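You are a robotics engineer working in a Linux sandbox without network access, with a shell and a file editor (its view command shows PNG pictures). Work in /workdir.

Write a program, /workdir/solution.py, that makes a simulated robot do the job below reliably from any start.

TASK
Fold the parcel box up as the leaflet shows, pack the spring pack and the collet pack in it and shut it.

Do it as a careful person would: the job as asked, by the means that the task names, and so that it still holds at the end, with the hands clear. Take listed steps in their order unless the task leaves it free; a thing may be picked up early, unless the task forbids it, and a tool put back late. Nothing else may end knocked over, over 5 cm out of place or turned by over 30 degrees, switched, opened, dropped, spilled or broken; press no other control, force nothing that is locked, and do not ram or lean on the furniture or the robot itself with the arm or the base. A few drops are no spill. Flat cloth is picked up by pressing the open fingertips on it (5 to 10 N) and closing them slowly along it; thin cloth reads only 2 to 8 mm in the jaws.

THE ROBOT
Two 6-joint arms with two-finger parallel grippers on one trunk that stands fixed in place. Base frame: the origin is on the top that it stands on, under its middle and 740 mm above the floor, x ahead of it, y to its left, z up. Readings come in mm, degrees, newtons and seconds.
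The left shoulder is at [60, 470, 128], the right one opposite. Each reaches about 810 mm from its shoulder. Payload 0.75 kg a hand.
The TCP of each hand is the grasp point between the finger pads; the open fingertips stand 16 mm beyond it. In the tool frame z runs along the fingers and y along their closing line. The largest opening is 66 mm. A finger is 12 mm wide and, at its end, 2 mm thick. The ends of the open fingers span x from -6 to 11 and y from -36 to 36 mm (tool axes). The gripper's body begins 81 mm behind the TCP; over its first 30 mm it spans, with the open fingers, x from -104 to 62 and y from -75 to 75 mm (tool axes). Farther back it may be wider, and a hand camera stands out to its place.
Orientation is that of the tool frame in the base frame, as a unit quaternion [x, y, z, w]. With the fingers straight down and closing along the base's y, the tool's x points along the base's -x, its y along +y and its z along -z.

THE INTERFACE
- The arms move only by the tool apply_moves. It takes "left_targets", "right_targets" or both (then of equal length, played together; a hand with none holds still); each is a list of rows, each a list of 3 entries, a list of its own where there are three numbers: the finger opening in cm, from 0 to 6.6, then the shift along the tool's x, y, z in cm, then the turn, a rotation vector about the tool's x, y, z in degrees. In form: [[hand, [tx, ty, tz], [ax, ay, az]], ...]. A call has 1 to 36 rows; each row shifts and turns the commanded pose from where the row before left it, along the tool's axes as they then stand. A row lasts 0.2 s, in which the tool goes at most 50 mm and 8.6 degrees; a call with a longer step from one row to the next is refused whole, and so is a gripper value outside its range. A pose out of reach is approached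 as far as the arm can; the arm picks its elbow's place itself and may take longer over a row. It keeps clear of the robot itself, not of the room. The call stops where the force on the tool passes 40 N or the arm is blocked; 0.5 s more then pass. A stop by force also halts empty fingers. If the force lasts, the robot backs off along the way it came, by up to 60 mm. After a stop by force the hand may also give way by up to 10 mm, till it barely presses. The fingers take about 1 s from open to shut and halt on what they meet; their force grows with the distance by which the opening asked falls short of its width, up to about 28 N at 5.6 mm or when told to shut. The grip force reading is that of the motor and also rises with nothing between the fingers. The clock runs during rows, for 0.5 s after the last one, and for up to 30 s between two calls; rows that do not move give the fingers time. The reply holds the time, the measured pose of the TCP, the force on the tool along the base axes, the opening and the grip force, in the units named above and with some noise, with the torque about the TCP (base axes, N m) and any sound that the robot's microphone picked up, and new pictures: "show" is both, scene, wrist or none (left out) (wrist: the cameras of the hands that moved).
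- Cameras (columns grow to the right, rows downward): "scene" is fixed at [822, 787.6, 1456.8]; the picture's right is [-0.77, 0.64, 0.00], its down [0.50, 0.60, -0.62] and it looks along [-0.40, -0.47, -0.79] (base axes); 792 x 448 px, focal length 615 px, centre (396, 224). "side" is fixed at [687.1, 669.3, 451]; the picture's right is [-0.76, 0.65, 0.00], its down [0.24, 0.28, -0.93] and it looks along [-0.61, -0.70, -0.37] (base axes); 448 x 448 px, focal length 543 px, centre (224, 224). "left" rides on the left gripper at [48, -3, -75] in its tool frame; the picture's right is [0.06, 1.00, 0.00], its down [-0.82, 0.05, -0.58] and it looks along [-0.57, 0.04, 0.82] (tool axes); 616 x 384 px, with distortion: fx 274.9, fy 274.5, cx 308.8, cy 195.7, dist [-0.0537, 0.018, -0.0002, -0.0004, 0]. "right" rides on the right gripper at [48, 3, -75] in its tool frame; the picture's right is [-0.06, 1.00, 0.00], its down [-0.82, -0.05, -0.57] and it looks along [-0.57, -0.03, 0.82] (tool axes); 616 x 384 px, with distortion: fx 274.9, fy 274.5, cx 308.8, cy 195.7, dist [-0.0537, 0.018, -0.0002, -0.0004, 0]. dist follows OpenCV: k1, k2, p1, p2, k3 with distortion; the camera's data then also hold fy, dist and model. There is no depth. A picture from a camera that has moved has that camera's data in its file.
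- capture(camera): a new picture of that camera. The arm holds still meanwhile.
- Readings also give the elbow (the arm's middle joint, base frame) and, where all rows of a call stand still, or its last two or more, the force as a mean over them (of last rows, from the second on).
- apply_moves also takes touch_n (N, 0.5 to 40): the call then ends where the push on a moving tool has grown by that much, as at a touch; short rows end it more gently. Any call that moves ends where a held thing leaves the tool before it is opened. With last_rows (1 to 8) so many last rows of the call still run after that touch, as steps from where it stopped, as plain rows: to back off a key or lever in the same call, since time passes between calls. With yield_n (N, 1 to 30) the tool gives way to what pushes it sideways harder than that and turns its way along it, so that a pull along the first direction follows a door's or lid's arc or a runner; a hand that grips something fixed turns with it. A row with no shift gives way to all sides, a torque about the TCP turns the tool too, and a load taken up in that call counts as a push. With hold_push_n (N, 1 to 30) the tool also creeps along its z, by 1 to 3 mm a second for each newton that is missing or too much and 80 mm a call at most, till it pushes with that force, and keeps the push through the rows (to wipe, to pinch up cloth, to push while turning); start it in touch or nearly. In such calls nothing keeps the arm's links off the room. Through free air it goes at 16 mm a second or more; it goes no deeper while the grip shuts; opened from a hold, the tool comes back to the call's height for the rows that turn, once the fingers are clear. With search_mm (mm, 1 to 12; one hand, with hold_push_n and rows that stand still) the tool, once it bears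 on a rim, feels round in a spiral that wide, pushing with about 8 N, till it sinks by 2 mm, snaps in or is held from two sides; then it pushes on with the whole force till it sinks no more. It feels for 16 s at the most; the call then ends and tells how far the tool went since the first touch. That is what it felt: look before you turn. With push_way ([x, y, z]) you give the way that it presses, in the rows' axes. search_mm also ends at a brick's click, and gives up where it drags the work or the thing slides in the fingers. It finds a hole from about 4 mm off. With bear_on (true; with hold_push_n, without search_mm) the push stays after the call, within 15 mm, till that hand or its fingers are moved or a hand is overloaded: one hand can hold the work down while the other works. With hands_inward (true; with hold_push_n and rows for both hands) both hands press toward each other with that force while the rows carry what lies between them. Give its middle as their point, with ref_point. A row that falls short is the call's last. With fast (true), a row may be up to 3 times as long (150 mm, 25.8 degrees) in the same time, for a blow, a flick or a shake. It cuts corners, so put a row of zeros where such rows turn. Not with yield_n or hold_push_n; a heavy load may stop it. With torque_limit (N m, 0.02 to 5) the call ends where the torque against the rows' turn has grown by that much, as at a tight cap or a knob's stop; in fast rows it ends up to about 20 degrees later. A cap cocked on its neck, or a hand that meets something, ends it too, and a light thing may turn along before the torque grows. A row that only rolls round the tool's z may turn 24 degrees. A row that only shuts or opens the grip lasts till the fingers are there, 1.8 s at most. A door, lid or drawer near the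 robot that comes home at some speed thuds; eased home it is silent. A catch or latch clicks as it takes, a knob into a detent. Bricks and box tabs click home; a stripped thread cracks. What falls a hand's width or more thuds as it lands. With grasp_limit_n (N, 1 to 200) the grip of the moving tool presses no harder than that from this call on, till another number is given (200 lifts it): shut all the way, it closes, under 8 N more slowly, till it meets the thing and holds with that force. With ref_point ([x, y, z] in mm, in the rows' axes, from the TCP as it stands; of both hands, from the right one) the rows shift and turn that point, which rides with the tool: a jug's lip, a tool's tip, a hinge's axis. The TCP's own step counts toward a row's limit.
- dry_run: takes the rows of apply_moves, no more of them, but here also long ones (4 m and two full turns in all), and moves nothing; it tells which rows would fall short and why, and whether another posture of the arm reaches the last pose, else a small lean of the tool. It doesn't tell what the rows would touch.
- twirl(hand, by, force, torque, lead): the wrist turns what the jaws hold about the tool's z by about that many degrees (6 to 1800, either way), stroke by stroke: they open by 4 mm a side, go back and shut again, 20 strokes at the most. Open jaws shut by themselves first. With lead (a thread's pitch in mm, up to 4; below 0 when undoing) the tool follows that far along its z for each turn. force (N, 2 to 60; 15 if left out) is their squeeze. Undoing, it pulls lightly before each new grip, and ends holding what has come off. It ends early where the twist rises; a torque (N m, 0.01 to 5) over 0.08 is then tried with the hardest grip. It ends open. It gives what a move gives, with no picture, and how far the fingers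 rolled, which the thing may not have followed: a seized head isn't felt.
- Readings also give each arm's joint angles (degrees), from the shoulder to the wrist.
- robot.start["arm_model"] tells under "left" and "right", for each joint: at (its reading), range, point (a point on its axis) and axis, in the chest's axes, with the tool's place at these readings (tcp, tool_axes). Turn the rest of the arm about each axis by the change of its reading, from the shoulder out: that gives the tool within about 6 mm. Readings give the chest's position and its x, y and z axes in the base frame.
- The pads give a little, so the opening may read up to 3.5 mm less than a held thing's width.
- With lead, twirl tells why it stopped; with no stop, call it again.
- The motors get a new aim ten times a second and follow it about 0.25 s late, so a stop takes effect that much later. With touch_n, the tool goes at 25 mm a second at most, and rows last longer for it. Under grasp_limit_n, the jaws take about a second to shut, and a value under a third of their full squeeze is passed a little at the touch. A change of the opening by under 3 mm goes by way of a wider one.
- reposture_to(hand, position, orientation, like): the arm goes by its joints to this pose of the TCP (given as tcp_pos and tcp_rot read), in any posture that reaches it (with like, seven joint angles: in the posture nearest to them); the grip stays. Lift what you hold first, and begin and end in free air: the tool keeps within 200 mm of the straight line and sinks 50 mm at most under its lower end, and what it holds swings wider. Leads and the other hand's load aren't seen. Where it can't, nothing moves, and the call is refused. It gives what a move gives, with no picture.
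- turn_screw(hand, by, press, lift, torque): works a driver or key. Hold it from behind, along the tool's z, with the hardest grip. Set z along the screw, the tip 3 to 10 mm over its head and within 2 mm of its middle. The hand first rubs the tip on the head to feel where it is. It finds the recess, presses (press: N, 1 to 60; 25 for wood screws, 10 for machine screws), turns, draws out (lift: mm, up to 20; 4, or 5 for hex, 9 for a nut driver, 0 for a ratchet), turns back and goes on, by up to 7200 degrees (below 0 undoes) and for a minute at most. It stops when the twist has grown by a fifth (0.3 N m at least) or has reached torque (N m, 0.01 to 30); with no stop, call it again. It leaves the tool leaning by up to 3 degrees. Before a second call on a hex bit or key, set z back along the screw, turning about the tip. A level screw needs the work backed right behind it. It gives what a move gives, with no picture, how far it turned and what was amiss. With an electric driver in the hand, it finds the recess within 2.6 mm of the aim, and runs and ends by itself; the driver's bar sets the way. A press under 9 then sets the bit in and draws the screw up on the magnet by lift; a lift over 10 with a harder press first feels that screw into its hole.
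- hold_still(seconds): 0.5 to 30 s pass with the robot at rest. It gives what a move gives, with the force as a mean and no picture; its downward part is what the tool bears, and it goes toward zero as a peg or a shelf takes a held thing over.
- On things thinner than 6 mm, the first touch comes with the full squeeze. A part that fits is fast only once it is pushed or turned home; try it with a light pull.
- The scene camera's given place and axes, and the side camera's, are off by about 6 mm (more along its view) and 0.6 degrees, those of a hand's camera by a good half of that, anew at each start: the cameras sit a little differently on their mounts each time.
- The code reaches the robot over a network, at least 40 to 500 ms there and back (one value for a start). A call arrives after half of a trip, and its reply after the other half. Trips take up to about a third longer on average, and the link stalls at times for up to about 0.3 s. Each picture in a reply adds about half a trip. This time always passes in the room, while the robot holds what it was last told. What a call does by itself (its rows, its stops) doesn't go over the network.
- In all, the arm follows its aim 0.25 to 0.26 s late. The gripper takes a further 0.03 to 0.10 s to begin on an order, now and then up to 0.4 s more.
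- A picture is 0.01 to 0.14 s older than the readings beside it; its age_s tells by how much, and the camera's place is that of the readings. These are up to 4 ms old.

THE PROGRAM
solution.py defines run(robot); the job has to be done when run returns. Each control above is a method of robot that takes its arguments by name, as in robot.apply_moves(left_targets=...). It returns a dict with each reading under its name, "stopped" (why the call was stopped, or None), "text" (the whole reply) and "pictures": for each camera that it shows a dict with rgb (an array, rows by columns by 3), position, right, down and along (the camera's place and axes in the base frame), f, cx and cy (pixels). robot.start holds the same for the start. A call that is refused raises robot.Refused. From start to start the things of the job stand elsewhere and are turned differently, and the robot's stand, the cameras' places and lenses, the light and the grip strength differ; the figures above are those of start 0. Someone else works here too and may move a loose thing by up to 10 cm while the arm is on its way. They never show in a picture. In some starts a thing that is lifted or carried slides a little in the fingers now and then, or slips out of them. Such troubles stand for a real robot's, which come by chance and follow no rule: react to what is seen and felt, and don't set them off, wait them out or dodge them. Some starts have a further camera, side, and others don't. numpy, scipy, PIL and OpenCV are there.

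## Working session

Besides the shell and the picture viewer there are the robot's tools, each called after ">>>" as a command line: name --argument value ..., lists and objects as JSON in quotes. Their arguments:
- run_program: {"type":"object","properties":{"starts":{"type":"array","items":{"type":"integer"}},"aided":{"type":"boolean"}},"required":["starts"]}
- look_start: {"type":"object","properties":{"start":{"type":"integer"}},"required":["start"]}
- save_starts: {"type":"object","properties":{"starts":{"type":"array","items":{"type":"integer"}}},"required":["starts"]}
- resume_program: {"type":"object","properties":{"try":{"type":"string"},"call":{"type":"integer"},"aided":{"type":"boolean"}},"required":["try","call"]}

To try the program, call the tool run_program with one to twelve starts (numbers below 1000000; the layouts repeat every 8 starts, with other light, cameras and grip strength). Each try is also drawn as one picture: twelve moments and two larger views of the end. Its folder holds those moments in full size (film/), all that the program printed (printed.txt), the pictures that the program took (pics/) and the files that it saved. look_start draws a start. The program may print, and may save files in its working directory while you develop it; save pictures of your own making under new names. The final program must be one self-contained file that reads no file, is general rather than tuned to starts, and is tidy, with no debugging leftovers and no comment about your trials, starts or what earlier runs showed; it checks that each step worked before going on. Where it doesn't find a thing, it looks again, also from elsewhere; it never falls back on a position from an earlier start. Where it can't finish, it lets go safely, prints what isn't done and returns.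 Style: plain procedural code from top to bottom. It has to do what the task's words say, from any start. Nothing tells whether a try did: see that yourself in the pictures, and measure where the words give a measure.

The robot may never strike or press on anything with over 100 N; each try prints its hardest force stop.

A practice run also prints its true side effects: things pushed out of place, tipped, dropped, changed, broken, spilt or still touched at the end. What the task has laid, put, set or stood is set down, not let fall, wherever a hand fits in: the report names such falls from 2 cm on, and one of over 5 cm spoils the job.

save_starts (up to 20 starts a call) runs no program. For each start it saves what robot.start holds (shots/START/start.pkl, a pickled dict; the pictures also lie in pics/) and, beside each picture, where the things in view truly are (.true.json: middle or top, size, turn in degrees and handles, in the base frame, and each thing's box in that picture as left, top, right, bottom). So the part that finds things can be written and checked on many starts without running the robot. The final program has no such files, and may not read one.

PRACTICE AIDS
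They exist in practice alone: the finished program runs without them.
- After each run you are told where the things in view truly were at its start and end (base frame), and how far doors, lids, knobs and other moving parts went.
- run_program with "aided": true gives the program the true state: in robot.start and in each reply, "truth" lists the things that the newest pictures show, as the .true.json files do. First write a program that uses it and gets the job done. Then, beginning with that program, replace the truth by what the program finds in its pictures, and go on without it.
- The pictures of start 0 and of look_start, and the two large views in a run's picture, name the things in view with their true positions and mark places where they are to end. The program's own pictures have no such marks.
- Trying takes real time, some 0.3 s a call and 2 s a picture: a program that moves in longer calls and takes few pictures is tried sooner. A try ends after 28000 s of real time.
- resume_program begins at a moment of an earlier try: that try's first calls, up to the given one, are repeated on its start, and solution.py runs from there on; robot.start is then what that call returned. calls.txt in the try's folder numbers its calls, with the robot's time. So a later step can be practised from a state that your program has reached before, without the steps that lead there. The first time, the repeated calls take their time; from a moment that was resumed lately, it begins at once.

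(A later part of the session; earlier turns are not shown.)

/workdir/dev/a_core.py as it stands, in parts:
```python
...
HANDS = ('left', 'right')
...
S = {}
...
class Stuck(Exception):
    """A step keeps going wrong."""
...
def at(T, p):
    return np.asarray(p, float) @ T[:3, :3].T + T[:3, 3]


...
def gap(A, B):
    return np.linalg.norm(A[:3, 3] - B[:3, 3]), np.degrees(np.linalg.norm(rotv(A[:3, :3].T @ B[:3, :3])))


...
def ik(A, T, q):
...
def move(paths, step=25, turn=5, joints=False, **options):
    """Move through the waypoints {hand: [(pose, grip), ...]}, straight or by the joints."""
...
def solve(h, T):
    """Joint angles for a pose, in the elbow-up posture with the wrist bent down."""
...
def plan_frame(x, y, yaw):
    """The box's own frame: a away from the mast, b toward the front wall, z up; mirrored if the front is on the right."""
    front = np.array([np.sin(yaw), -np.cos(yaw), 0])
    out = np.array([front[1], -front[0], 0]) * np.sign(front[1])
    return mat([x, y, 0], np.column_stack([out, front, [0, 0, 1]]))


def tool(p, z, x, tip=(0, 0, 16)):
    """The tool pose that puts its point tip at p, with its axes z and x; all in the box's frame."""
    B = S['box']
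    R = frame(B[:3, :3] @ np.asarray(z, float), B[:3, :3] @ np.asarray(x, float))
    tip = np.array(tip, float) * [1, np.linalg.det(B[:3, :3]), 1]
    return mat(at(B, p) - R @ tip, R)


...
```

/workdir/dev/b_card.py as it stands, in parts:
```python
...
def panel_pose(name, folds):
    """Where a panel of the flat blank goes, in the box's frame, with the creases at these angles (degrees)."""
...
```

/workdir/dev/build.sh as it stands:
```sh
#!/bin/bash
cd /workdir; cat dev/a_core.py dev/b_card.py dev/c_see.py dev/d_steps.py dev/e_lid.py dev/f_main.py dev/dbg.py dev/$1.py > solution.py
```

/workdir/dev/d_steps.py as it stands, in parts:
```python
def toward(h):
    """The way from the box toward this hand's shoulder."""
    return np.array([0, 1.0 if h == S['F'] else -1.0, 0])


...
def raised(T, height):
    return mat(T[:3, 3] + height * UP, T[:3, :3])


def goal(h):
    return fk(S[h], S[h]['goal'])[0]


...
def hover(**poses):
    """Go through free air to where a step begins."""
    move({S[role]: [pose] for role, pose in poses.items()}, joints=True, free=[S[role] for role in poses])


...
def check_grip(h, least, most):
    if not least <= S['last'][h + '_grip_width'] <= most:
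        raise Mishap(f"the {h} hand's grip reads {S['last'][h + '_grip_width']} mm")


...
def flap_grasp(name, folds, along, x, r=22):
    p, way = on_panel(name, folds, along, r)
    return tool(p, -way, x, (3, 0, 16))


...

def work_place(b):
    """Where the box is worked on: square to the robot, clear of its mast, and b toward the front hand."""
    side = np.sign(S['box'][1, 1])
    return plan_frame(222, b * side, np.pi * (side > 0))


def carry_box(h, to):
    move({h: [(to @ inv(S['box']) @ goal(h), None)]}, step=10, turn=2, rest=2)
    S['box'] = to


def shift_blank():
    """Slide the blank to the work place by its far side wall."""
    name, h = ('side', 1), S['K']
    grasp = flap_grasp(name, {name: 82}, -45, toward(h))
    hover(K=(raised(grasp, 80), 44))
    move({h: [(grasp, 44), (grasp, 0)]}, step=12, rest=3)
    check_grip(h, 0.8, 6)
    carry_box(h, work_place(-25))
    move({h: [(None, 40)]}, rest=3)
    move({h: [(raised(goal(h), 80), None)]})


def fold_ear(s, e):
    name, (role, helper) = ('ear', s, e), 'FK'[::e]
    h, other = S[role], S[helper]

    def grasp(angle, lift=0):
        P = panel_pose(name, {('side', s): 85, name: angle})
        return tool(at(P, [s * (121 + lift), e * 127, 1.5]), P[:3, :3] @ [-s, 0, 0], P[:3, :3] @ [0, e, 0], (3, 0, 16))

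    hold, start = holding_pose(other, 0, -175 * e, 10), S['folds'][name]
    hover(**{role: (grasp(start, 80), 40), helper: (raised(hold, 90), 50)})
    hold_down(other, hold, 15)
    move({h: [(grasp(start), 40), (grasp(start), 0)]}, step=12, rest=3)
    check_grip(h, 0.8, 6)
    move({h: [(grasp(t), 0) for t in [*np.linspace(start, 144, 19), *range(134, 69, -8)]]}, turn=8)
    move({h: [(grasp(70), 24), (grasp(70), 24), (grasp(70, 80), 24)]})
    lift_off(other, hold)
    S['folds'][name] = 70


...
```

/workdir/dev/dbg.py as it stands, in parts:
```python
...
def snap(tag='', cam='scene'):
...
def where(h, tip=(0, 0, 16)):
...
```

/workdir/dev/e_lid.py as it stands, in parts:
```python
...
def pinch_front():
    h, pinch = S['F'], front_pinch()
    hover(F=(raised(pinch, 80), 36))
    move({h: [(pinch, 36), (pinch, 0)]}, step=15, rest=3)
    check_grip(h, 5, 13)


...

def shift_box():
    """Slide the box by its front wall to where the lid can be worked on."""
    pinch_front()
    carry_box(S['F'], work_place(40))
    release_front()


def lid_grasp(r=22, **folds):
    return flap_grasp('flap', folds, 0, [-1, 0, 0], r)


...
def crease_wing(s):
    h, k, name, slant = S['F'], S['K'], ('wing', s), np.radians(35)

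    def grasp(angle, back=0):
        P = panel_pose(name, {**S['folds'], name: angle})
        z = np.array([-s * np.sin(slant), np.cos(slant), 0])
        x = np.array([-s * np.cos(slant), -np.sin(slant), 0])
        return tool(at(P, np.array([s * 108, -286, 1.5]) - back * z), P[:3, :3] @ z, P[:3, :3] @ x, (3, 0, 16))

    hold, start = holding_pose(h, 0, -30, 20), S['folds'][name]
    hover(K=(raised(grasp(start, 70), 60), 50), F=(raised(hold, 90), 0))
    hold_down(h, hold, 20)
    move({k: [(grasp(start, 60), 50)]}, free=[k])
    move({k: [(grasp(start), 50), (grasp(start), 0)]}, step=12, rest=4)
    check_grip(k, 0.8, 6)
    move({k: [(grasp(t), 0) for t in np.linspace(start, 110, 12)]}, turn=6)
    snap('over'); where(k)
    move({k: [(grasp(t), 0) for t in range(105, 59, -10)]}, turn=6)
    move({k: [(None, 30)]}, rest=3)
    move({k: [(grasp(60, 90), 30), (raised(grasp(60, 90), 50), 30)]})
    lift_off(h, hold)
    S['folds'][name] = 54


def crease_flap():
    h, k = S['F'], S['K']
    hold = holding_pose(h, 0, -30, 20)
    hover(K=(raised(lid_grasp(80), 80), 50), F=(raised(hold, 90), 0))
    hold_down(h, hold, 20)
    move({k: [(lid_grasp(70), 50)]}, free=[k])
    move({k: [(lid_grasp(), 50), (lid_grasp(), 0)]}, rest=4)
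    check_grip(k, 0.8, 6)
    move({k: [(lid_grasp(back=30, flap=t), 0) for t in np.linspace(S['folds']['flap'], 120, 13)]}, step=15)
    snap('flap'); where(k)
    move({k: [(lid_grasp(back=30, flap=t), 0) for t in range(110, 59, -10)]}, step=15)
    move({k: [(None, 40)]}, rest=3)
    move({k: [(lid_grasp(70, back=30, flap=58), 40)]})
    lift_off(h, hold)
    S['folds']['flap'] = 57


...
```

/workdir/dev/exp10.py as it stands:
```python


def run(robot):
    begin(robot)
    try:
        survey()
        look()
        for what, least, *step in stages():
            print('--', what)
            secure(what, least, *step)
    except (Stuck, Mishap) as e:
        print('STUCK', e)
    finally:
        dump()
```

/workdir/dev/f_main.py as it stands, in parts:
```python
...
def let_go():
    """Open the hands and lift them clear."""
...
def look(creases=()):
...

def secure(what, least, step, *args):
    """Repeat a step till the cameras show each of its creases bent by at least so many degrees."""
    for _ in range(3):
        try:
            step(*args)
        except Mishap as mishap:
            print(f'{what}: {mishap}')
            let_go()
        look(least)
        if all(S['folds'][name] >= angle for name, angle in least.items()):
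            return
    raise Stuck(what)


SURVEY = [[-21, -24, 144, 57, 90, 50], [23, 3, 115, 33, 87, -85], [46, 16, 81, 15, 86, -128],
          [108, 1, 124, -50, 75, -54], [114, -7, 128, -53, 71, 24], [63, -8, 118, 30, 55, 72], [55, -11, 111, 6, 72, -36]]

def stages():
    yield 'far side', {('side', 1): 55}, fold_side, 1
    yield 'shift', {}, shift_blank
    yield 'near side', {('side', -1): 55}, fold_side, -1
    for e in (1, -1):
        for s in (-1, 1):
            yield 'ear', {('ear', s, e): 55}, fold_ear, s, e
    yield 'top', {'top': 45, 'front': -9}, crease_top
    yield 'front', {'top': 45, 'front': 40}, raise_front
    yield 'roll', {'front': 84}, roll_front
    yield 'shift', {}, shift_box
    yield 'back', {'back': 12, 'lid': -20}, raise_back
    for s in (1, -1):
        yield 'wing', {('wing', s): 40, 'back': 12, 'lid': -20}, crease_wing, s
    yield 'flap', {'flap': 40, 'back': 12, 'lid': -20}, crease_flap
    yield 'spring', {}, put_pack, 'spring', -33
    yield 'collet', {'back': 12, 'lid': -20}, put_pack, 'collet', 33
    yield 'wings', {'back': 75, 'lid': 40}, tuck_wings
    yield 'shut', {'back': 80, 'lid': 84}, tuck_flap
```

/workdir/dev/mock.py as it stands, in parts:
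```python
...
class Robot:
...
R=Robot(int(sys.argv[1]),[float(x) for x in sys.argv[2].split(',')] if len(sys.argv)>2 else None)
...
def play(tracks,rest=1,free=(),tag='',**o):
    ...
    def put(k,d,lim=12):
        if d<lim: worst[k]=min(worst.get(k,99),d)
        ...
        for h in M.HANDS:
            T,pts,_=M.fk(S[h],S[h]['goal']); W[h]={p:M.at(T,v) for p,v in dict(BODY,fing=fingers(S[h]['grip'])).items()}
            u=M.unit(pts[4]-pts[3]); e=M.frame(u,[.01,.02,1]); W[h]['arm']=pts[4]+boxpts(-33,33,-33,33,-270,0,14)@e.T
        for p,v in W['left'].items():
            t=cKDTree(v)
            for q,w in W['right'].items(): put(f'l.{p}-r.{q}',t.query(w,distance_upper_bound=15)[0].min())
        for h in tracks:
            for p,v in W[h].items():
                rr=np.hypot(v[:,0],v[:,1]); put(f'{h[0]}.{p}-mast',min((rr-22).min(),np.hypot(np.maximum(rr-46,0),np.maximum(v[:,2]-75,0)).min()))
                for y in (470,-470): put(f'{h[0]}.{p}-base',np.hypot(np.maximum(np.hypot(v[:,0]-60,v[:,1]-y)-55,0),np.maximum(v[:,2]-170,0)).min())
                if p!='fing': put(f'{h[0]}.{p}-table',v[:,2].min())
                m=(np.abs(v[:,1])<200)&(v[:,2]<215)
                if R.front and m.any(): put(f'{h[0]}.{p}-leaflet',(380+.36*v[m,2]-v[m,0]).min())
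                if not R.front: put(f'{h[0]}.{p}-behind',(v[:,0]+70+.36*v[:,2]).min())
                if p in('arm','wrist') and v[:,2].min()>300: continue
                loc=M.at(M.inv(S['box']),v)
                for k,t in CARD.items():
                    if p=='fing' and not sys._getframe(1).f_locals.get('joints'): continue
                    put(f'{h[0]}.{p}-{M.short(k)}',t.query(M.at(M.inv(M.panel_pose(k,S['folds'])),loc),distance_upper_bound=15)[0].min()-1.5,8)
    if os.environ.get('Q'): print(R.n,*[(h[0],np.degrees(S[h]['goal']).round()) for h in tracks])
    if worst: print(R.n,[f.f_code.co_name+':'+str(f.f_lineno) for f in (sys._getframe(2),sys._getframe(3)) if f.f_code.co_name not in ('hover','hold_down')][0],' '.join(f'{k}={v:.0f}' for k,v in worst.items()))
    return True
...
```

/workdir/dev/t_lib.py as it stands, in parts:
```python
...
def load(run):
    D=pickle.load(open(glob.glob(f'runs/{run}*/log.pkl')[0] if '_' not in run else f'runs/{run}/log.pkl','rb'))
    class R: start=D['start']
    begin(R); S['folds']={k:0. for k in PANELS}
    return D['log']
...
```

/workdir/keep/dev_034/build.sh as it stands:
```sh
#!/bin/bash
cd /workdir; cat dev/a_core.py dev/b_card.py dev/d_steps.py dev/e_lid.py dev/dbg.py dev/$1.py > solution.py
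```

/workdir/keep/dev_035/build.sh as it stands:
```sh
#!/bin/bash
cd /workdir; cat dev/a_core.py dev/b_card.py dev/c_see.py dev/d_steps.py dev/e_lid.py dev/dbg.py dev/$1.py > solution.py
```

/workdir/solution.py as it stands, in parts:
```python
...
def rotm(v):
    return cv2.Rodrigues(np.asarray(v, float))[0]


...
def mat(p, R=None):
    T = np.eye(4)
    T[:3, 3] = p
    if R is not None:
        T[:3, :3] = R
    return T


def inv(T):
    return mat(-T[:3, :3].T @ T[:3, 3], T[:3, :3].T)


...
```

```bash
cd /workdir; grep -n -i "ikmiss" runs/033_start2/printed.txt; cat > dev/t_x.py <<'E'
exec(open('dev/t_lib.py').read())
L=load('035_start0'); S['F'],S['K']=HANDS; S['box']=plan_frame(222,40,np.pi)
for back,lid in ((23,7),(20,5),(28,8)):
  S['folds'].update(back=back,lid=lid)
  for r,up in ((80,80),(80,40),(80,0),(70,0),(22,0),(70,60)):
    T=raised(lid_grasp(r),up); A=S['right']; wrist = at(T, [0, 0, -200])[:2] - A['pt'][1][:2]
    print(back,r,up,[(np.degrees(q).round(),round(m,1)) for q,m in (ik(A,T,[np.arctan2(wrist[1], wrist[0]), 0.3, 1.4, 0, 1.2, roll]) for roll in (0,1.8,-1.8))])
E
python3 dev/t_x.py | head -8
```

```text
23 80 80 [(array([-17., -34., 137.,  57.,  98., -20.]), np.float64(0.0)), (array([-17., -34., 137.,  57.,  98., -20.]), np.float64(0.0)), (array([-17., -34., 137.,  57.,  98., -20.]), np.float64(0.0))]
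23 80 40 [(array([-17., -31., 144.,  56.,  92., -28.]), np.float64(0.0)), (array([-17., -31., 144.,  56.,  92., -28.]), np.float64(0.0)), (array([-17., -31., 144.,  56.,  92., -28.]), np.float64(0.0))]
23 80 0 [(array([-17., -26., 149.,  56.,  87., -36.]), np.float64(0.0)), (array([-17., -26., 149.,  56.,  87., -36.]), np.float64(0.0)), (array([-17., -26., 149.,  56.,  87., -36.]), np.float64(0.0))]
23 70 0 [(array([-14., -26., 150.,  58.,  84., -36.]), np.float64(0.0)), (array([-14., -26., 150.,  58.,  84., -36.]), np.float64(0.0)), (array([-14., -26., 150.,  58.,  84., -36.]), np.float64(0.0))]
23 22 0 [(array([  0., -23., 154.,  66.,  71., -36.]), np.float64(0.0)), (array([  0., -23., 154.,  66.,  71., -36.]), np.float64(0.0)), (array([  0., -23., 154.,  66.,  71., -36.]), np.float64(0.0))]
23 70 60 [(array([-14., -33., 142.,  57.,  92., -23.]), np.float64(0.0)), (array([-14., -33., 142.,  57.,  92., -23.]), np.float64(0.0)), (array([-14., -33., 142.,  57.,  92., -23.]), np.float64(0.0))]
20 80 80 [(array([-23., -30., 143.,  58.,  99., -31.]), np.float64(0.0)), (array([-23., -30., 143.,  58.,  99., -31.]), np.float64(0.0)), (array([-23., -30., 143.,  58.,  99., -31.]), np.float64(0.0))]
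20 80 40 [(array([-23., -25., 148.,  57.,  94., -39.]), np.float64(0.0)), (array([-23., -25., 148.,  57.,  94., -39.]), np.float64(0.0)), (array([-23., -25., 148.,  57.,  94., -39.]), np.float64(0.0))]
```

```bash
cd /workdir; sed -i "s/print(f'{what}: {mishap}')/print(f'{what}: {mishap}')\n            trace()  # DEBUG/" dev/f_main.py; cat >> dev/dbg.py <<'E'


def trace():
    import traceback
    print('    in', *[f'{f.name}:{f.lineno}' for f in traceback.extract_tb(sys.exc_info()[2])[1:]])
E
dev/build.sh exp10; cat > /tmp/p.py <<'E'
_st=M.stages
def st():
    S=M.S; S['box']=M.work_place(40); S['folds'].update({'back':23,'lid':7,'front':90,'top':80,'inner':100,('wing',1):54,('wing',-1):54,**{k:89 for s in(1,-1) for k in(('side',s),('ear',s,1),('ear',s,-1))}})
    return [x for x in _st()][14:]
M.stages=st
E
Q=1 PATCH="$(cat /tmp/p.py)" python3 dev/mock.py 2 | head -16; sed -n 1,3p /dev/null
```

```text
1 ('l', array([ 57., -11., 111.,   6.,  72., -38.])) ('r', array([ 60., -16., 115.,   5.,  71., -28.]))
-- flap
2 ('r', array([-17., -34., 137.,  57.,  98., -20.])) ('l', array([ 68.,  17.,  93.,   9.,  52., -27.]))
3 ('l', array([ 68.,  23.,  99.,  12.,  40., -30.]))
4 ('l', array([ 68.,  24., 100.,  12.,  38., -31.]))
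5 ('r', array([-14., -26., 150.,  58.,  84., -36.]))
6 ('r', array([  0., -23., 154.,  66.,  71., -37.]))
flap: the right hand cannot reach its place
    in crease_flap:931 move:258
7 ('l', array([ 68.,  24., 100.,  12.,  38., -31.])) ('r', array([  0., -23., 154.,  66.,  71., -37.]))
8 ('l', array([ 68.,  16.,  92.,   9.,  54., -27.])) ('r', array([  0., -29., 149.,  63.,  76., -26.]))
9 ('l', array([ 48., -16., 115.,   7.,  73., -44.])) ('r', array([ 57.,  -4., 103.,   6.,  72., -34.]))
9 go_to_rest:1063 r.fing-flap=-1
10 ('r', array([-17., -34., 137.,  57.,  98., -20.])) ('l', array([ 68.,  17.,  93.,   9.,  52., -27.]))
11 ('l', array([ 68.,  23.,  99.,  12.,  40., -30.]))
12 ('l', array([ 68.,  24., 100.,  12.,  38., -31.]))
```

```bash
cd /workdir; sed -i 's/lid_grasp(back=30, flap=t)/lid_grasp(back=26, lid=4, flap=t)/; s/lid_grasp(70, back=30, flap=58)/lid_grasp(70, back=26, lid=4, flap=58)/' dev/e_lid.py; dev/build.sh exp10; cat > dev/t_x.py <<'E'
exec(open('dev/t_lib.py').read())
L=load('035_start0'); S['F'],S['K']=HANDS; S['box']=plan_frame(222,40,np.pi)
S['folds'].update(back=23,lid=7); A=S['right']; q=solve('right',lid_grasp())
for t in range(0,131,10):
    q,m=ik(A,lid_grasp(back=26,lid=4,flap=t),q); print(t,np.degrees(q).round(),round(m,1))
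E
python3 dev/t_x.py;  PATCH="$(cat /tmp/p.py)" python3 dev/mock.py 2
```

```text
0 [  0. -24. 153.  66.  71. -36.] 0.0
10 [  9. -29. 149.  57.  65. -19.] 0.0
20 [ 18. -31. 144.  44.  61.  -2.] 0.0
30 [ 28. -30. 138.  31.  60.  15.] 0.0
40 [ 37. -26. 133.  18.  63.  31.] 0.0
50 [ 45. -22. 127.   8.  68.  43.] 0.0
60 [ 51. -16. 121.   0.  75.  51.] 0.0
70 [ 56.  -9. 115.  -6.  82.  58.] 0.0
80 [ 60.  -2. 110. -10.  90.  62.] 0.0
90 [ 63.   4. 105. -13.  98.  65.] 0.0
100 [ 65.  11. 100. -16. 105.  66.] 0.0
110 [ 67.  18.  96. -19. 112.  68.] 0.0
120 [ 68.  25.  93. -21. 118.  68.] 0.0
130 [ 69.  31.  91. -24. 125.  68.] 0.0
-- flap
7 crease_flap:931 l.big-r.motor=10 l.big-r.wrist=6
-- spring
-- collet
-- wings
29 tuck_wings:1010 r.fing-flap=-1
35 tuck_wings:1016 l.big-mast=5 l.rail-mast=10
36 tuck_wings:1017 l.rail-mast=8 l.big-mast=9
-- shut
47 tuck_flap:1050 l.rail-lid=7 l.rail-flap=7 l.cam-flap=7
48 tuck_flap:1052 l.rail-lid=7 l.rail-flap=7 l.cam-flap=7
calls 49 time 141
```

```bash
cd /workdir; sed -i 's/holding_pose(h, 0, -30, 20)/holding_pose(h, 0, 5, 25)/' dev/e_lid.py; dev/build.sh exp10; (python3 dev/mock.py 7 > /tmp/m7.txt &  python3 dev/mock.py 6 > /tmp/m6.txt; wait); grep -v 'l.rail-r.rail' /tmp/m7.txt; echo; grep -v 'l.rail-r.rail' /tmp/m6.txt | grep -v '^--'
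```

```text
-- far side
5 lift_flap:664 r.rail-mast=12
9 lift_flap:669 r.rail-mast=12
-- shift
-- near side
30 lift_flap:669 l.rail-mast=12
-- ear
-- ear
-- ear
-- ear
-- top
81 crease_top:739 r.j5=2
82 crease_top:741 r.j5=2
-- front
-- roll
-- shift
-- back
-- wing
152 crease_wing:909 l.big-leaflet=-5
154 crease_wing:910 r.cam-front=6 r.cam-top=3 r.cam-inner=3
157 crease_wing:914 l.big-leaflet=-11
161 lift_off:625 r.cam-front=6 r.cam-top=3 r.cam-inner=3
-- wing
165 crease_wing:910 r.cam-front=6 r.cam-top=3 r.cam-inner=3
167 crease_wing:912 l.wrist-base=10
168 crease_wing:914 l.wrist-base=10
172 lift_off:625 r.cam-front=6 r.cam-top=3 r.cam-inner=3
-- flap
176 crease_flap:927 r.cam-front=6 r.cam-top=3 r.cam-inner=3
183 lift_off:625 r.cam-front=6 r.cam-top=3 r.cam-inner=3
-- spring
-- collet
193 put_pack:971 r.rail-base=0
194 put_pack:972 r.rail-base=0
195 put_pack:975 r.rail-base=0
-- wings
201 tuck_wings:1010 l.fing-flap=-1
207 tuck_wings:1016 r.big-mast=5 r.rail-mast=10
208 tuck_wings:1017 r.rail-mast=8 r.big-mast=9
-- shut
219 tuck_flap:1050 r.rail-lid=7 r.rail-flap=7 r.cam-flap=7
220 tuck_flap:1052 r.rail-lid=7 r.rail-flap=7 r.cam-flap=7
calls 221 time 622

30 lift_flap:669 r.rail-mast=12
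81 crease_top:739 l.j5=2
82 crease_top:741 l.j5=2
154 crease_wing:910 l.cam-front=6 l.cam-top=3 l.cam-inner=3
161 lift_off:625 l.cam-front=6 l.cam-top=3 l.cam-inner=3
165 crease_wing:910 l.cam-front=6 l.cam-top=3 l.cam-inner=3
167 crease_wing:912 r.wrist-base=10
168 crease_wing:914 r.wrist-base=10
172 lift_off:625 l.cam-front=6 l.cam-top=3 l.cam-inner=3
176 crease_flap:927 l.cam-front=6 l.cam-top=3 l.cam-inner=3
183 lift_off:625 l.cam-front=6 l.cam-top=3 l.cam-inner=3
201 tuck_wings:1010 r.fing-flap=-1
207 tuck_wings:1016 l.big-mast=5 l.rail-mast=10
208 tuck_wings:1017 l.rail-mast=8 l.big-mast=9
219 tuck_flap:1050 l.rail-lid=7 l.rail-flap=7 l.cam-flap=7
220 tuck_flap:1052 l.rail-lid=7 l.rail-flap=7 l.cam-flap=7
calls 221 time 620
```

```bash
cd /workdir; sed -i 's/holding_pose(h, 0, 5, 25)/holding_pose(h, 0, -30, 30)/' dev/e_lid.py; dev/build.sh exp10; python3 - <<'E'
import json,glob
for s in range(8):
    d=json.load(open(f'shots/{s}/pics/000_scene.true.json'))
    L=d if isinstance(d,list) else [v for v in d.values() if isinstance(v,list)][0]
    print(s,[(t['name'],t.get('centre'),t.get('size'),t.get('yaw')) for t in L if 'parcel' not in t['name'] and 'pack' not in t['name']])
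E
cat > dev/t_x.py <<'E'
exec(open('dev/t_lib.py').read())
L=load('035_start7'); S['F'],S['K']=HANDS[::-1]; S['box']=plan_frame(222,-40,0)
S['folds'].update(back=23,lid=7); s=1; slant=np.radians(35); name='wing',1
def grasp(angle, back=0):
    P = panel_pose(name, {**S['folds'], name: angle})
    z = np.array([-s * np.sin(slant), np.cos(slant), 0])
    x = np.array([-s * np.cos(slant), -np.sin(slant), 0])
    return tool(at(P, np.array([s * 108, -286, 1.5]) - back * z), P[:3, :3] @ z, P[:3, :3] @ x, (3, 0, 16))
C=np.array([(x,y,z) for x in(-110,) for y in(-22,22) for z in(-92,-140)])
for T in (raised(grasp(0,70),60),grasp(0,60),grasp(0),grasp(30),grasp(60),grasp(60,90)): print(at(T,C).round().tolist())
E
python3 dev/t_x.py
```

```text
0 []
1 []
2 []
3 []
4 []
5 []
6 []
7 [('leaflet', [475.0, -22.0, 133.0], [420.0, 193.0, 265.0], -86.0)]
[[525.0, 283.0, 210.0], [552.0, 317.0, 230.0], [525.0, 305.0, 172.0], [552.0, 339.0, 192.0]]
[[519.0, 276.0, 146.0], [546.0, 310.0, 166.0], [519.0, 298.0, 108.0], [546.0, 332.0, 127.0]]
[[485.0, 233.0, 121.0], [512.0, 267.0, 141.0], [485.0, 255.0, 83.0], [512.0, 289.0, 103.0]]
[[450.0, 191.0, 195.0], [474.0, 218.0, 226.0], [472.0, 210.0, 162.0], [496.0, 237.0, 193.0]]
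[[378.0, 162.0, 243.0], [391.0, 185.0, 284.0], [416.0, 173.0, 224.0], [430.0, 196.0, 265.0]]
[[404.0, 204.0, 319.0], [417.0, 226.0, 359.0], [442.0, 215.0, 300.0], [455.0, 237.0, 340.0]]
```

View /workdir/shots/7/pics/000_scene.png

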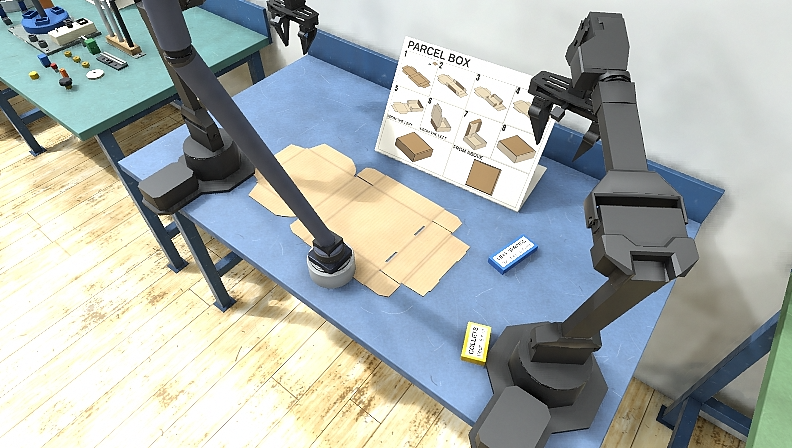

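```bash
cd /workdir; python3 - <<'E'
p='/workdir/dev/mock.py'; s=open(p).read()
a=s.index("                m=(np.abs(v[:,1])<200)"); b=s.index("                if not R.front")
s=s[:a]+"""                if R.front:
                    w=M.at(M.inv(M.mat([475,-22,0],M.rotm([0,0,np.radians(4)]))),v)
                    put(f'{h[0]}.{p}-leaflet',np.linalg.norm(np.maximum(0,np.c_[(-96.5+.364*w[:,2]-w[:,0])*.94,np.abs(w[:,1])-210,w[:,2]-265]),axis=1).min(),30)
"""+s[b:]
open(p,'w').write(s)
E
sed -i 's/np.radians(35)$/np.radians(25 - 10 * s)/' dev/e_lid.py; dev/build.sh exp10; grep -n "25 - 10" solution.py; (Q=1 python3 dev/mock.py 7 > /tmp/m7.txt; grep -v '^[0-9]* (' /tmp/m7.txt | grep -v 'l.rail-r.rail' | grep -v '^--'; grep -E '^(15[0-9]|19[2-6]) \(' /tmp/m7.txt)
```

```text
900:    h, k, name, slant = S['F'], S['K'], ('wing', s), np.radians(25 - 10 * s)
5 lift_flap:664 r.rail-mast=12
9 lift_flap:669 r.rail-mast=12 l.rail-leaflet=20
10 lift_flap:670 l.rail-leaflet=24
19 carry_box:696 l.rail-leaflet=5
20 shift_blank:708 l.rail-leaflet=5 l.fing-leaflet=27
21 shift_blank:709 l.rail-leaflet=11
30 lift_flap:669 l.rail-mast=12
49 fold_ear:723 r.rail-leaflet=23
50 fold_ear:725 r.rail-leaflet=23 r.big-leaflet=21
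51 fold_ear:726 r.big-leaflet=21
62 fold_ear:721 l.rail-leaflet=29
65 fold_ear:723 l.rail-leaflet=8 l.fing-leaflet=28
66 fold_ear:725 l.rail-leaflet=8 l.big-leaflet=9
67 fold_ear:726 l.big-leaflet=10
81 crease_top:739 r.j5=2
82 crease_top:741 r.j5=2
105 push_side:785 l.rail-leaflet=10 l.fing-leaflet=24
106 push_side:786 l.rail-leaflet=14 l.fing-leaflet=28
107 push_side:788 l.rail-leaflet=15 l.fing-leaflet=29
157 crease_wing:914 l.cam-flap=2 l.rail-flap=3
158 crease_wing:916 l.rail-flap=4 l.cam-flap=3
159 crease_wing:917 l.cam-flap=6
167 crease_wing:912 l.wrist-base=10
168 crease_wing:914 l.wrist-base=10
193 put_pack:971 r.rail-base=0
194 put_pack:972 r.rail-base=0
195 put_pack:975 r.rail-base=0
201 tuck_wings:1010 l.fing-flap=-1
203 tuck_wings:1012 l.rail-leaflet=17 l.wrist-leaflet=28
207 tuck_wings:1016 r.big-mast=5 r.rail-mast=10
208 tuck_wings:1017 r.rail-mast=8 r.big-mast=9 l.rail-leaflet=24
210 tuck_wings:1022 l.rail-leaflet=20 l.wrist-leaflet=22
211 tuck_wings:1023 l.rail-leaflet=25 l.wrist-leaflet=27
219 tuck_flap:1050 r.rail-lid=7 r.rail-flap=7 r.cam-flap=7
220 tuck_flap:1052 r.rail-lid=7 r.rail-flap=7 r.cam-flap=7
calls 221 time 622
150 ('r', array([ 67.,  15.,  96.,  10.,  51., -28.]))
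151 ('r', array([ 48., -16., 115.,   7.,  73., -44.])) ('l', array([ 57.,  -4., 103.,   6.,  72., -34.]))
152 ('l', array([  1.,   4., 113.,  57.,  90., -22.])) ('r', array([ 66.,  12., 102.,  19.,  39., -36.]))
153 ('r', array([ 66.,  20., 108.,  27.,  27., -46.]))
154 ('r', array([ 66.,  21., 109.,  29.,  25., -48.]))
155 ('l', array([  3.,  10., 119.,  59.,  82., -32.]))
156 ('l', array([ 11.,  13., 123.,  65.,  74., -35.]))
157 ('l', array([  25.,  -11.,  137.,   61.,   44., -124.]))
158 ('l', array([ 20.,  -1., 126.,  56.,  59., -81.]))
159 ('l', array([ 20.,  -1., 126.,  56.,  59., -81.]))
192 ('r', array([113., -44., 144.,   0.,  80.,  91.]))
193 ('r', array([100., -34., 157.,   0.,  56.,  78.]))
194 ('r', array([100., -28., 160.,   0.,  48.,  78.]))
195 ('r', array([67., 23., 97.,  0., 60., 67.]))
196 ('r', array([67., 24., 98.,  0., 58., 67.]))
```

```bash
cd /workdir; python3 - <<'E'
p='/workdir/dev/e_lid.py'; s=open(p).read()
s=s.replace("np.radians(25 - 10 * s)","np.radians(30 - 5 * s)")
s=s.replace('''def shift_box():
    """Slide the box by its front wall to where the lid can be worked on."""
    pinch_front()
    carry_box(S['F'], work_place(40))
''','''def shift_box(to):
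    """Slide the box by its front wall."""
    pinch_front()
    carry_box(S['F'], to)
''')
open(p,'w').write(s)
p='/workdir/dev/d_steps.py'; s=open(p).read()
a=s.index('def work_place'); b=s.index('def fold_ear')
s=s[:a]+'''def carry_box(h, to):
    move({h: [(to @ inv(S['box']) @ goal(h), None)]}, step=10, turn=2, rest=2)
    S['box'] = to


def shift_blank(to):
    """Slide the blank by its far side wall."""
    name, h = ('side', 1), S['K']
    grasp, upright = (flap_grasp(name, {name: angle}, -45, toward(h), 30) for angle in (84, 96))
    hover(K=(raised(grasp, 80), 40))
    move({h: [(grasp, 40), (grasp, 0)]}, step=12, rest=3)
    check_grip(h, 0.8, 6)
    move({h: [(upright, 0)]}, step=6)
    carry_box(h, to)
    move({h: [(None, 40)]}, rest=3)
    move({h: [(raised(goal(h), 80), None)]})


'''+s[b:]
open(p,'w').write(s)
p='/workdir/dev/f_main.py'; s=open(p).read()
a=s.index('def secure('); b=s.index('SURVEY =')
s=s[:a]+'''def attempt(what, creases, step, *args):
    try:
        step(*args)
    except Mishap as mishap:
        print(f'{what}: {mishap}')
        trace()  # DEBUG
        let_go()
    look(creases)


def bring_to(x, b):
    """Have the box square to the robot, x ahead of the mast and b toward the front hand, where both hands have room."""
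    side = np.sign(S['box'][1, 1])
    place = plan_frame(x, b * side, np.pi * (side > 0))
    for _ in range(3):
        (da, db), turn = (inv(place) @ S['box'])[:2, 3], gap(place, S['box'])[1]
        if abs(da) > 5 or abs(db) > 25 or turn > 3:
            attempt('sliding the box', (), shift_box if S['folds']['front'] > 84 else shift_blank, place)


def secure(what, place, least, step, *args):
    """Repeat a step till the cameras show each of its creases bent by at least so many degrees."""
    for _ in range(3):
        if place:
            bring_to(*place)
        attempt(what, least, step, *args)
        if all(S['folds'][name] >= angle for name, angle in least.items()):
            return
    raise Stuck(what)


'''+s[b:]
a=s.index('def stages(')
s=s[:a]+'''def stages():
    yield 'far side', None, {('side', 1): 55}, fold_side, 1
    yield 'near side', (225, -25), {('side', -1): 55}, fold_side, -1
    for e in (1, -1):
        for s in (-1, 1):
            yield 'ear', (212, -25), {('ear', s, e): 55}, fold_ear, s, e
    yield 'top', (212, -25), {'top': 45, 'front': -9}, crease_top
    yield 'front', (212, -25), {'top': 45, 'front': 40}, raise_front
    yield 'roll', (212, -25), {'front': 84}, roll_front
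    yield 'back', (222, 40), {'back': 12, 'lid': -20}, raise_back
    for s in (1, -1):
        yield 'wing', (222, 40), {('wing', s): 40, 'back': 12, 'lid': -20}, crease_wing, s
    yield 'flap', (222, 40), {'flap': 40, 'back': 12, 'lid': -20}, crease_flap
    yield 'spring', None, {}, put_pack, 'spring', -33
    yield 'collet', None, {'back': 12, 'lid': -20}, put_pack, 'collet', 33
    yield 'wings', (226, 40), {'back': 75, 'lid': 40}, tuck_wings
    yield 'shut', None, {'back': 80, 'lid': 84}, tuck_flap
'''
open(p,'w').write(s)
p='/workdir/dev/exp10.py'; s=open(p).read()
s=s.replace("what, least, *step in","what, *step in").replace("secure(what, least, *step)","secure(what, *step)")
open(p,'w').write(s)
p='/workdir/dev/mock.py'; s=open(p).read()
s=s.replace("np.maximum(v[:,2]-75,0)).min()))","np.maximum(v[:,2]-75,0)).min()),22)").replace("axis=1).min(),30)","axis=1).min(),22)")
open(p,'w').write(s)
E
dev/build.sh exp10; python3 dev/mock.py 7 | grep -v 'l.rail-r.rail=[0-9]*$' | grep -v '^--'
```

```text
4 lift_flap:664 l.rail-r.rail=11 r.rail-mast=15
5 lift_flap:664 r.rail-mast=12
7 lift_flap:666 l.rail-r.rail=9 r.rail-mast=12
9 lift_flap:669 r.rail-mast=12 l.rail-leaflet=20
28 lift_flap:665 l.rail-r.rail=10 l.rail-mast=17
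29 lift_flap:666 l.rail-r.rail=9 l.rail-mast=19
30 lift_flap:667 l.rail-r.rail=9 l.rail-mast=20 l.big-mast=20
31 lift_flap:669 l.big-mast=17 l.rail-mast=12
32 lift_flap:670 l.rail-mast=13
40 shift_blank:699 l.rail-leaflet=8
41 shift_blank:701 l.rail-leaflet=18
50 fold_ear:720 r.big-mast=21
51 fold_ear:721 r.big-mast=15
73 fold_ear:718 l.rail-leaflet=17
74 fold_ear:720 l.rail-leaflet=17 l.big-leaflet=18
75 fold_ear:721 l.big-leaflet=19
89 crease_top:734 r.j5=3
90 crease_top:736 r.j5=3
113 push_side:780 l.rail-leaflet=19
160 crease_wing:904 l.big-leaflet=12
175 crease_wing:907 l.wrist-base=10
176 crease_wing:909 l.wrist-base=10
201 put_pack:966 r.rail-base=0
202 put_pack:967 r.rail-base=0
203 put_pack:970 r.rail-base=0
209 tuck_wings:1005 l.fing-flap=-1
211 tuck_wings:1007 l.rail-leaflet=17
215 tuck_wings:1011 r.big-mast=5 r.rail-mast=10
216 tuck_wings:1012 r.rail-mast=8 r.big-mast=9
217 tuck_wings:1015 r.rail-mast=19
218 tuck_wings:1017 l.rail-leaflet=20
227 tuck_flap:1045 r.rail-lid=7 r.rail-flap=7 r.cam-flap=7
228 tuck_flap:1047 r.rail-lid=7 r.rail-flap=7 r.cam-flap=7
calls 229 time 636
```

```bash
cd /workdir; sed -i "s/(226, 40)/(222, 40)/" dev/f_main.py; dev/build.sh exp10
```

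```text
(no output)
```

>>> run_program --starts '[16,17,18,19,20,21,22,23]' --aided true

```text
start 16: the program ran to its end; ended at 317 s after 117 calls; force stops 0; side effects: none; picture: runs/036_start16/film.png
truly, at the start (base frame, mm): parcel box middle [166.0, -2.0, 2.0], turned 174.0 degrees; spring pack middle [79.0, 306.0, 9.0], turned -155.0 degrees; parcel box inside top [165.0, -4.0, 3.0], turned 174.0 degrees; collet pack middle [217.0, 252.0, 9.0], turned 161.0 degrees; parcel box left side middle [283.0, -14.0, 2.0], turned to 0.0 degrees (shut 90.0, open 0.0); parcel box left front ear middle [295.0, 108.0, 2.0], turned to -0.0 degrees (shut 90.0, open 0.0); parcel box left back ear middle [271.0, -136.0, 2.0], turned to 0.0 degrees (shut 90.0, open 0.0); parcel box front wall middle [178.0, 121.0, 2.0], turned to -0.0 degrees (shut 90.0, open 0.0); parcel box back wall middle [153.0, -125.0, 2.0], turned to -0.0 degrees (shut 90.0, open 0.0); parcel box wall top middle [181.0, 150.0, 2.0], turned to -0.0 degrees (shut 90.0, open 0.0); parcel box inner wall middle [184.0, 180.0, 2.0], turned to -0.0 degrees (shut 90.0, open 0.0); parcel box right side middle [48.0, 10.0, 2.0], turned to 0.0 degrees (shut 90.0, open 0.0); parcel box left lid wing middle [249.0, -256.0, 2.0], turned to 0.0 degrees (shut 90.0, open 0.0); parcel box right front ear middle [60.0, 132.0, 2.0], turned to -0.0 degrees (shut 90.0, open 0.0); parcel box right back ear middle [36.0, -112.0, 2.0], turned to 0.0 degrees (shut 90.0, open 0.0); parcel box lid middle [142.0, -242.0, 2.0], turned to 0.0 degrees (shut 90.0, open 0.0)
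truly, at the end (base frame, mm): parcel box middle [197.0, 4.0, 2.0], turned -179.0 degrees; spring pack middle [79.0, 306.0, 9.0], turned -155.0 degrees; parcel box inside top [197.0, 2.0, 3.0], turned -179.0 degrees; collet pack middle [217.0, 252.0, 9.0], turned 161.0 degrees; parcel box inner wall middle [195.0, 186.0, 2.0], turned to -0.1 degrees (shut 90.0, open 0.0); parcel box wall top middle [196.0, 157.0, 2.0], turned to -0.0 degrees (shut 90.0, open 0.0); parcel box lid middle [199.0, -237.0, 2.0], turned to -0.0 degrees (shut 90.0, open 0.0); parcel box front wall middle [196.0, 127.0, 2.0], turned to 0.1 degrees (shut 90.0, open 0.0); parcel box left front ear middle [304.0, 127.0, 22.0], turned to -1.0 degrees (shut 90.0, open 0.0); parcel box back wall middle [198.0, -119.0, 2.0], turned to 0.0 degrees (shut 90.0, open 0.0); parcel box left back ear middle [307.0, -118.0, 22.0], turned to -1.2 degrees (shut 90.0, open 0.0); parcel box left lid wing middle [307.0, -240.0, 2.0], turned to 0.1 degrees (shut 90.0, open 0.0); parcel box right front ear middle [81.0, 125.0, 14.0], turned to -0.0 degrees (shut 90.0, open 0.0); parcel box right lid wing middle [91.0, -242.0, 2.0], turned to 0.3 degrees (shut 90.0, open 0.0); parcel box right back ear middle [83.0, -120.0, 14.0], turned to 0.4 degrees (shut 90.0, open 0.0); parcel box lid flap middle [200.0, -351.0, 2.0], turned to 0.0 degrees (shut 90.0, open 0.0)
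truly, parts that move: parcel box left side turns from 90 (shut) to 0 (open) degrees: 0 at the start, 0 to 95.3 on the way, 51.5 at the end; parcel box left front ear turns from 90 (shut) to 0 (open) degrees: -0 at the start, -1.3 to -0 on the way, -1 at the end; parcel box left back ear turns from 90 (shut) to 0 (open) degrees: 0 at the start, -1.3 to 0.1 on the way, -1.2 at the end; parcel box front wall turns from 90 (shut) to 0 (open) degrees: -0 at the start, -0 to 0.4 on the way, 0.1 at the end; parcel box back wall turns from 90 (shut) to 0 (open) degrees: -0 at the start, -0 to 0.2 on the way, 0 at the end; parcel box wall top turns from 90 (shut) to 0 (open) degrees: -0 at the start, -0 to -0 on the way, -0 at the end; parcel box inner wall turns from 90 (shut) to 0 (open) degrees: -0 at the start, -0.1 to -0 on the way, -0.1 at the end; parcel box right side turns from 90 (shut) to 0 (open) degrees: 0 at the start, 0 to 55.6 on the way, 27.9 at the end
ved[ 0.1 -1.3  0. ] s+:66/nan |
-- near side
[36] t=115 look [219.4 -22.3] err[ 0.4 -0.3  0.3] moved[-5.9  3.  -0.8] |
sliding the box: the right hand's grip reads 7.2 mm
    in shift_blank:700 check_grip:630
[42] t=130 look [197.2 -24. ] err[ 0.1 -0.2 -0.1] moved[-22.   -2.1   1.2] | s+=58
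sliding the box: the right hand's grip reads 0.0 mm
    in shift_blank:700 check_grip:630
[48] t=145 look [197.3 -24.2] err[ 0.2 -0.4 -0.1] moved[-0.  0.  0.] |
  [56] lifted [ 1.5 -0.1 -0.1]  s+=52 s-=48
STOP None ["right hand out of reach, approached as far as the arm can: row 11 (row 11: the arm would meet the robot's body; short by 4.0 mm and 1.0 degrees)"]
near side: a pose was out of reach
    in fold_side:682 lift_flap:669 move:261 play:220
[61] t=178 look [193.7 -11.5] err[ 0.6 -0.1  0.1] moved[-3.8 12.4 -0. ] s-:21/nan |
sliding the box: the right hand's grip reads 0.2 mm
    in shift_blank:700 check_grip:630
[67] t=193 look [194.4 -11.4] err[ 0.2 -0.3  0. ] moved[1.  0.3 0. ] |
sliding the box: the right hand's grip reads 0.0 mm
    in shift_blank:700 check_grip:630
[73] t=208 look [196.9 -11.3] err[ 0.4 -0.2  0.1] moved[ 2.3 -0.  -0.3] |
sliding the box: the right hand's grip reads 0.0 mm
    in shift_blank:700 check_grip:630
[79] t=224 look [197.2 -11.2] err[ 0.7 -0.1  0.1] moved[0. 0. 0.] |
  [87] lifted [-0.8 -0.5  0. ]  s-=56
STOP None ["right hand out of reach, approached as far as the arm can: row 13 (row 13: the arm would meet the robot's body; short by 3.0 mm and 0.0 degrees)"]
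near side: a pose was out of reach
    in fold_side:682 lift_flap:669 move:261 play:220
[92] t=257 look [194.   2.] err[ 0.7 -0.2 -0. ] moved[-3.2 13.4  0.3] s-:28/nan |
sliding the box: the right hand's grip reads 0.0 mm
    in shift_blank:700 check_grip:630
[98] t=272 look [193.8   2. ] err[ 0.1 -0.3  0.2] moved[ 0.3 -0.  -0.3] |
sliding the box: the right hand's grip reads 0.3 mm
    in shift_blank:700 check_grip:630
[104] t=287 look [196.    2.2] err[ 0.4  0.  -0.1] moved[ 2. -0.  0.] |
sliding the box: the right hand's grip reads 0.0 mm
    in shift_blank:700 check_grip:630
[110] t=302 look [196.1   2.4] err[0.5 0.1 0. ] moved[0. 0. 0.] |
STOP None ["right hand out of reach, approached as far as the arm can: row 3 (row 3: the arm would meet the robot's body; short by 4.0 mm and 0.0 degrees)"]
near side: a pose was out of reach
    in fold_side:682 lift_flap:663 move:261 play:220
[116] t=317 look [196.1   2.2] err[ 0.4  0.  -0. ] moved[0. 0. 0.] s-:28/nan |
STUCK near side

start 17: the program ran to its end; ended at 1192 s after 512 calls; force stops 2, the hardest at 45 N; side effects: none; picture: runs/036_start17/film.png
truly, at the start (base frame, mm): parcel box middle [255.0, -3.0, 2.0], turned -167.0 degrees; spring pack middle [13.0, 286.0, 9.0], turned 165.0 degrees; parcel box inside top [255.0, -5.0, 3.0], turned -167.0 degrees; collet pack middle [231.0, 302.0, 9.0], turned -177.0 degrees; parcel box lid flap middle [337.0, -348.0, 2.0], turned to 0.0 degrees (shut 90.0, open 0.0); parcel box lid middle [311.0, -238.0, 2.0], turned to 0.0 degrees (shut 90.0, open 0.0); parcel box left lid wing middle [417.0, -216.0, 2.0], turned to 0.0 degrees (shut 90.0, open 0.0); parcel box right lid wing middle [207.0, -266.0, 2.0], turned to 0.0 degrees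 (shut 90.0, open 0.0); parcel box back wall middle [283.0, -123.0, 2.0], turned to -0.0 degrees (shut 90.0, open 0.0); parcel box left back ear middle [398.0, -95.0, 2.0], turned to 0.0 degrees (shut 90.0, open 0.0); parcel box left front ear middle [341.0, 144.0, 2.0], turned to -0.0 degrees (shut 90.0, open 0.0); parcel box inner wall middle [212.0, 174.0, 2.0], turned to -0.0 degrees (shut 90.0, open 0.0); parcel box right back ear middle [169.0, -150.0, 2.0], turned to 0.0 degrees (shut 90.0, open 0.0)
truly, at the end (base frame, mm): parcel box middle [220.0, 53.0, 2.0], turned 180.0 degrees; spring pack middle [13.0, 286.0, 9.0], turned 165.0 degrees; parcel box inside top [220.0, 51.0, 3.0], turned 180.0 degrees; collet pack middle [231.0, 302.0, 9.0], turned -177.0 degrees; parcel box lid middle [219.0, -179.0, 53.0], turned to 2.6 degrees (shut 90.0, open 0.0); parcel box left lid wing middle [318.0, -176.0, 70.0], turned to 54.5 degrees (shut 90.0, open 0.0); parcel box wall top middle [220.0, 146.0, 55.0], turned to 86.6 degrees (shut 90.0, open 0.0); parcel box lid flap middle [219.0, -284.0, 96.0], turned to 1.3 degrees (shut 90.0, open 0.0); parcel box front wall middle [220.0, 150.0, 28.0], turned to 89.5 degrees (shut 90.0, open 0.0); parcel box left front ear middle [282.0, 146.0, 29.0], turned to 89.6 degrees (shut 90.0, open 0.0); parcel box inner wall middle [220.0, 142.0, 29.0], turned to 92.7 degrees (shut 90.0, open 0.0); parcel box right front ear middle [157.0, 146.0, 29.0], turned to 89.6 degrees (shut 90.0, open 0.0); parcel box right lid wing middle [111.0, -182.0, 55.0], turned to 0.6 degrees (shut 90.0, open 0.0); parcel box left back ear middle [282.0, -46.0, 29.0], turned to 79.9 degrees (shut 90.0, open 0.0); parcel box back wall middle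 [219.0, -69.0, 10.0], turned to 19.3 degrees (shut 90.0, open 0.0); parcel box right back ear middle [156.0, -46.0, 29.0], turned to 79.9 degrees (shut 90.0, open 0.0)
truly, parts that move: parcel box lid flap turns from 90 (shut) to 0 (open) degrees: 0 at the start, -8.1 to 13.2 on the way, 1.3 at the end; parcel box lid turns from 90 (shut) to 0 (open) degrees: 0 at the start, -1.4 to 17.7 on the way, 2.6 at the end; parcel box left lid wing turns from 90 (shut) to 0 (open) degrees: 0 at the start, 0 to 108.5 on the way, 54.5 at the end; parcel box right lid wing turns from 90 (shut) to 0 (open) degrees: 0 at the start, 0 to 0.8 on the way, 0.6 at the end; parcel box back wall turns from 90 (shut) to 0 (open) degrees: -0 at the start, -0.6 to 83.5 on the way, 19.3 at the end; parcel box left back ear turns from 90 (shut) to 0 (open) degrees: 0 at the start, -1.3 to 138.1 on the way, 79.9 at the end; parcel box left front ear turns from 90 (shut) to 0 (open) degrees: -0 at the start, -1.2 to 149.9 on the way, 89.6 at the end; parcel box inner wall turns from 90 (shut) to 0 (open) degrees: -0 at the start, -0 to 108.7 on the way, 92.7 at the end
.1   3.6] g10.2
  [419] rock-7 [-1.7 -1.7  0.2]  inner=97 top=84 heard: click, click
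      l at[ 3.7 92.6 16. ] off[ 0.7 -0.4  2. ] F[-1.2  9.1  3.1] g9.0
[425] t=964 look [182.  -30.6] err[ 1.1  0.3 -0.2] moved[-2.5 -0.9  0.3] front:83/90 |
-- back
[432] t=983 look [222.  38.] err[ 0.9  0.4 -0.3] moved[-0.9 -2.5 -0. ] |
  [437] tipped [-0.   8.2  0.3] tilt29
      l at[ 2.9 99.3 14.3] off[-0.1 -1.4 -0.4] F[ 3.7 -6.6 -3. ] g8.5
  [445] ears [-2.4 15.4  1.7]  e+-=105 e--=108 flap=12 inner=94 lid=12
STOP stopped in row 8 (right hand): the force on the tool passed its limit at 40 N (the readings are from after the stop); the commanded pose is now the measured one []
back: stopped in row 8 (right hand): the force on the tool passed its limit at 40 N (the readings are from after the stop); the commanded pose is now the measured one
    in raise_back:884 move:261 play:220
[453] t=1046 look [226.5  40.7] err[ -5.9 -94.1  -7.6] moved[ 3.7 97.4  4.6] back:2/22 lid:7/3 | back=22 flap=1 lid=3
-- wing
[460] t=1066 look [224.4  39.2] err[ 1.4 -0.8 -0.5] moved[ 1.  -0.1  0.6] | e+-=81 e--=81
  [467] over [-0.1  0.4  0. ]  w+=108
      r at[  79.2 -258.9   99.5] off[ 0.3 -0.8 -0.4] F[ 4.5 -0.6  1.3] g1.9
[473] t=1097 look [224.   39.9] err[ 1.   0.3 -0.3] moved[-0.  -0.3  0. ] w+:56/55 back:21/22 lid:5/3 | w+=55
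-- wing
STOP None ["right hand out of reach, approached as far as the arm can: row 2 (row 2: the arm would meet the robot's body; short by 7.0 mm and 0.0 degrees)"]
wing: a pose was out of reach
    in crease_wing:906 move:261 play:220
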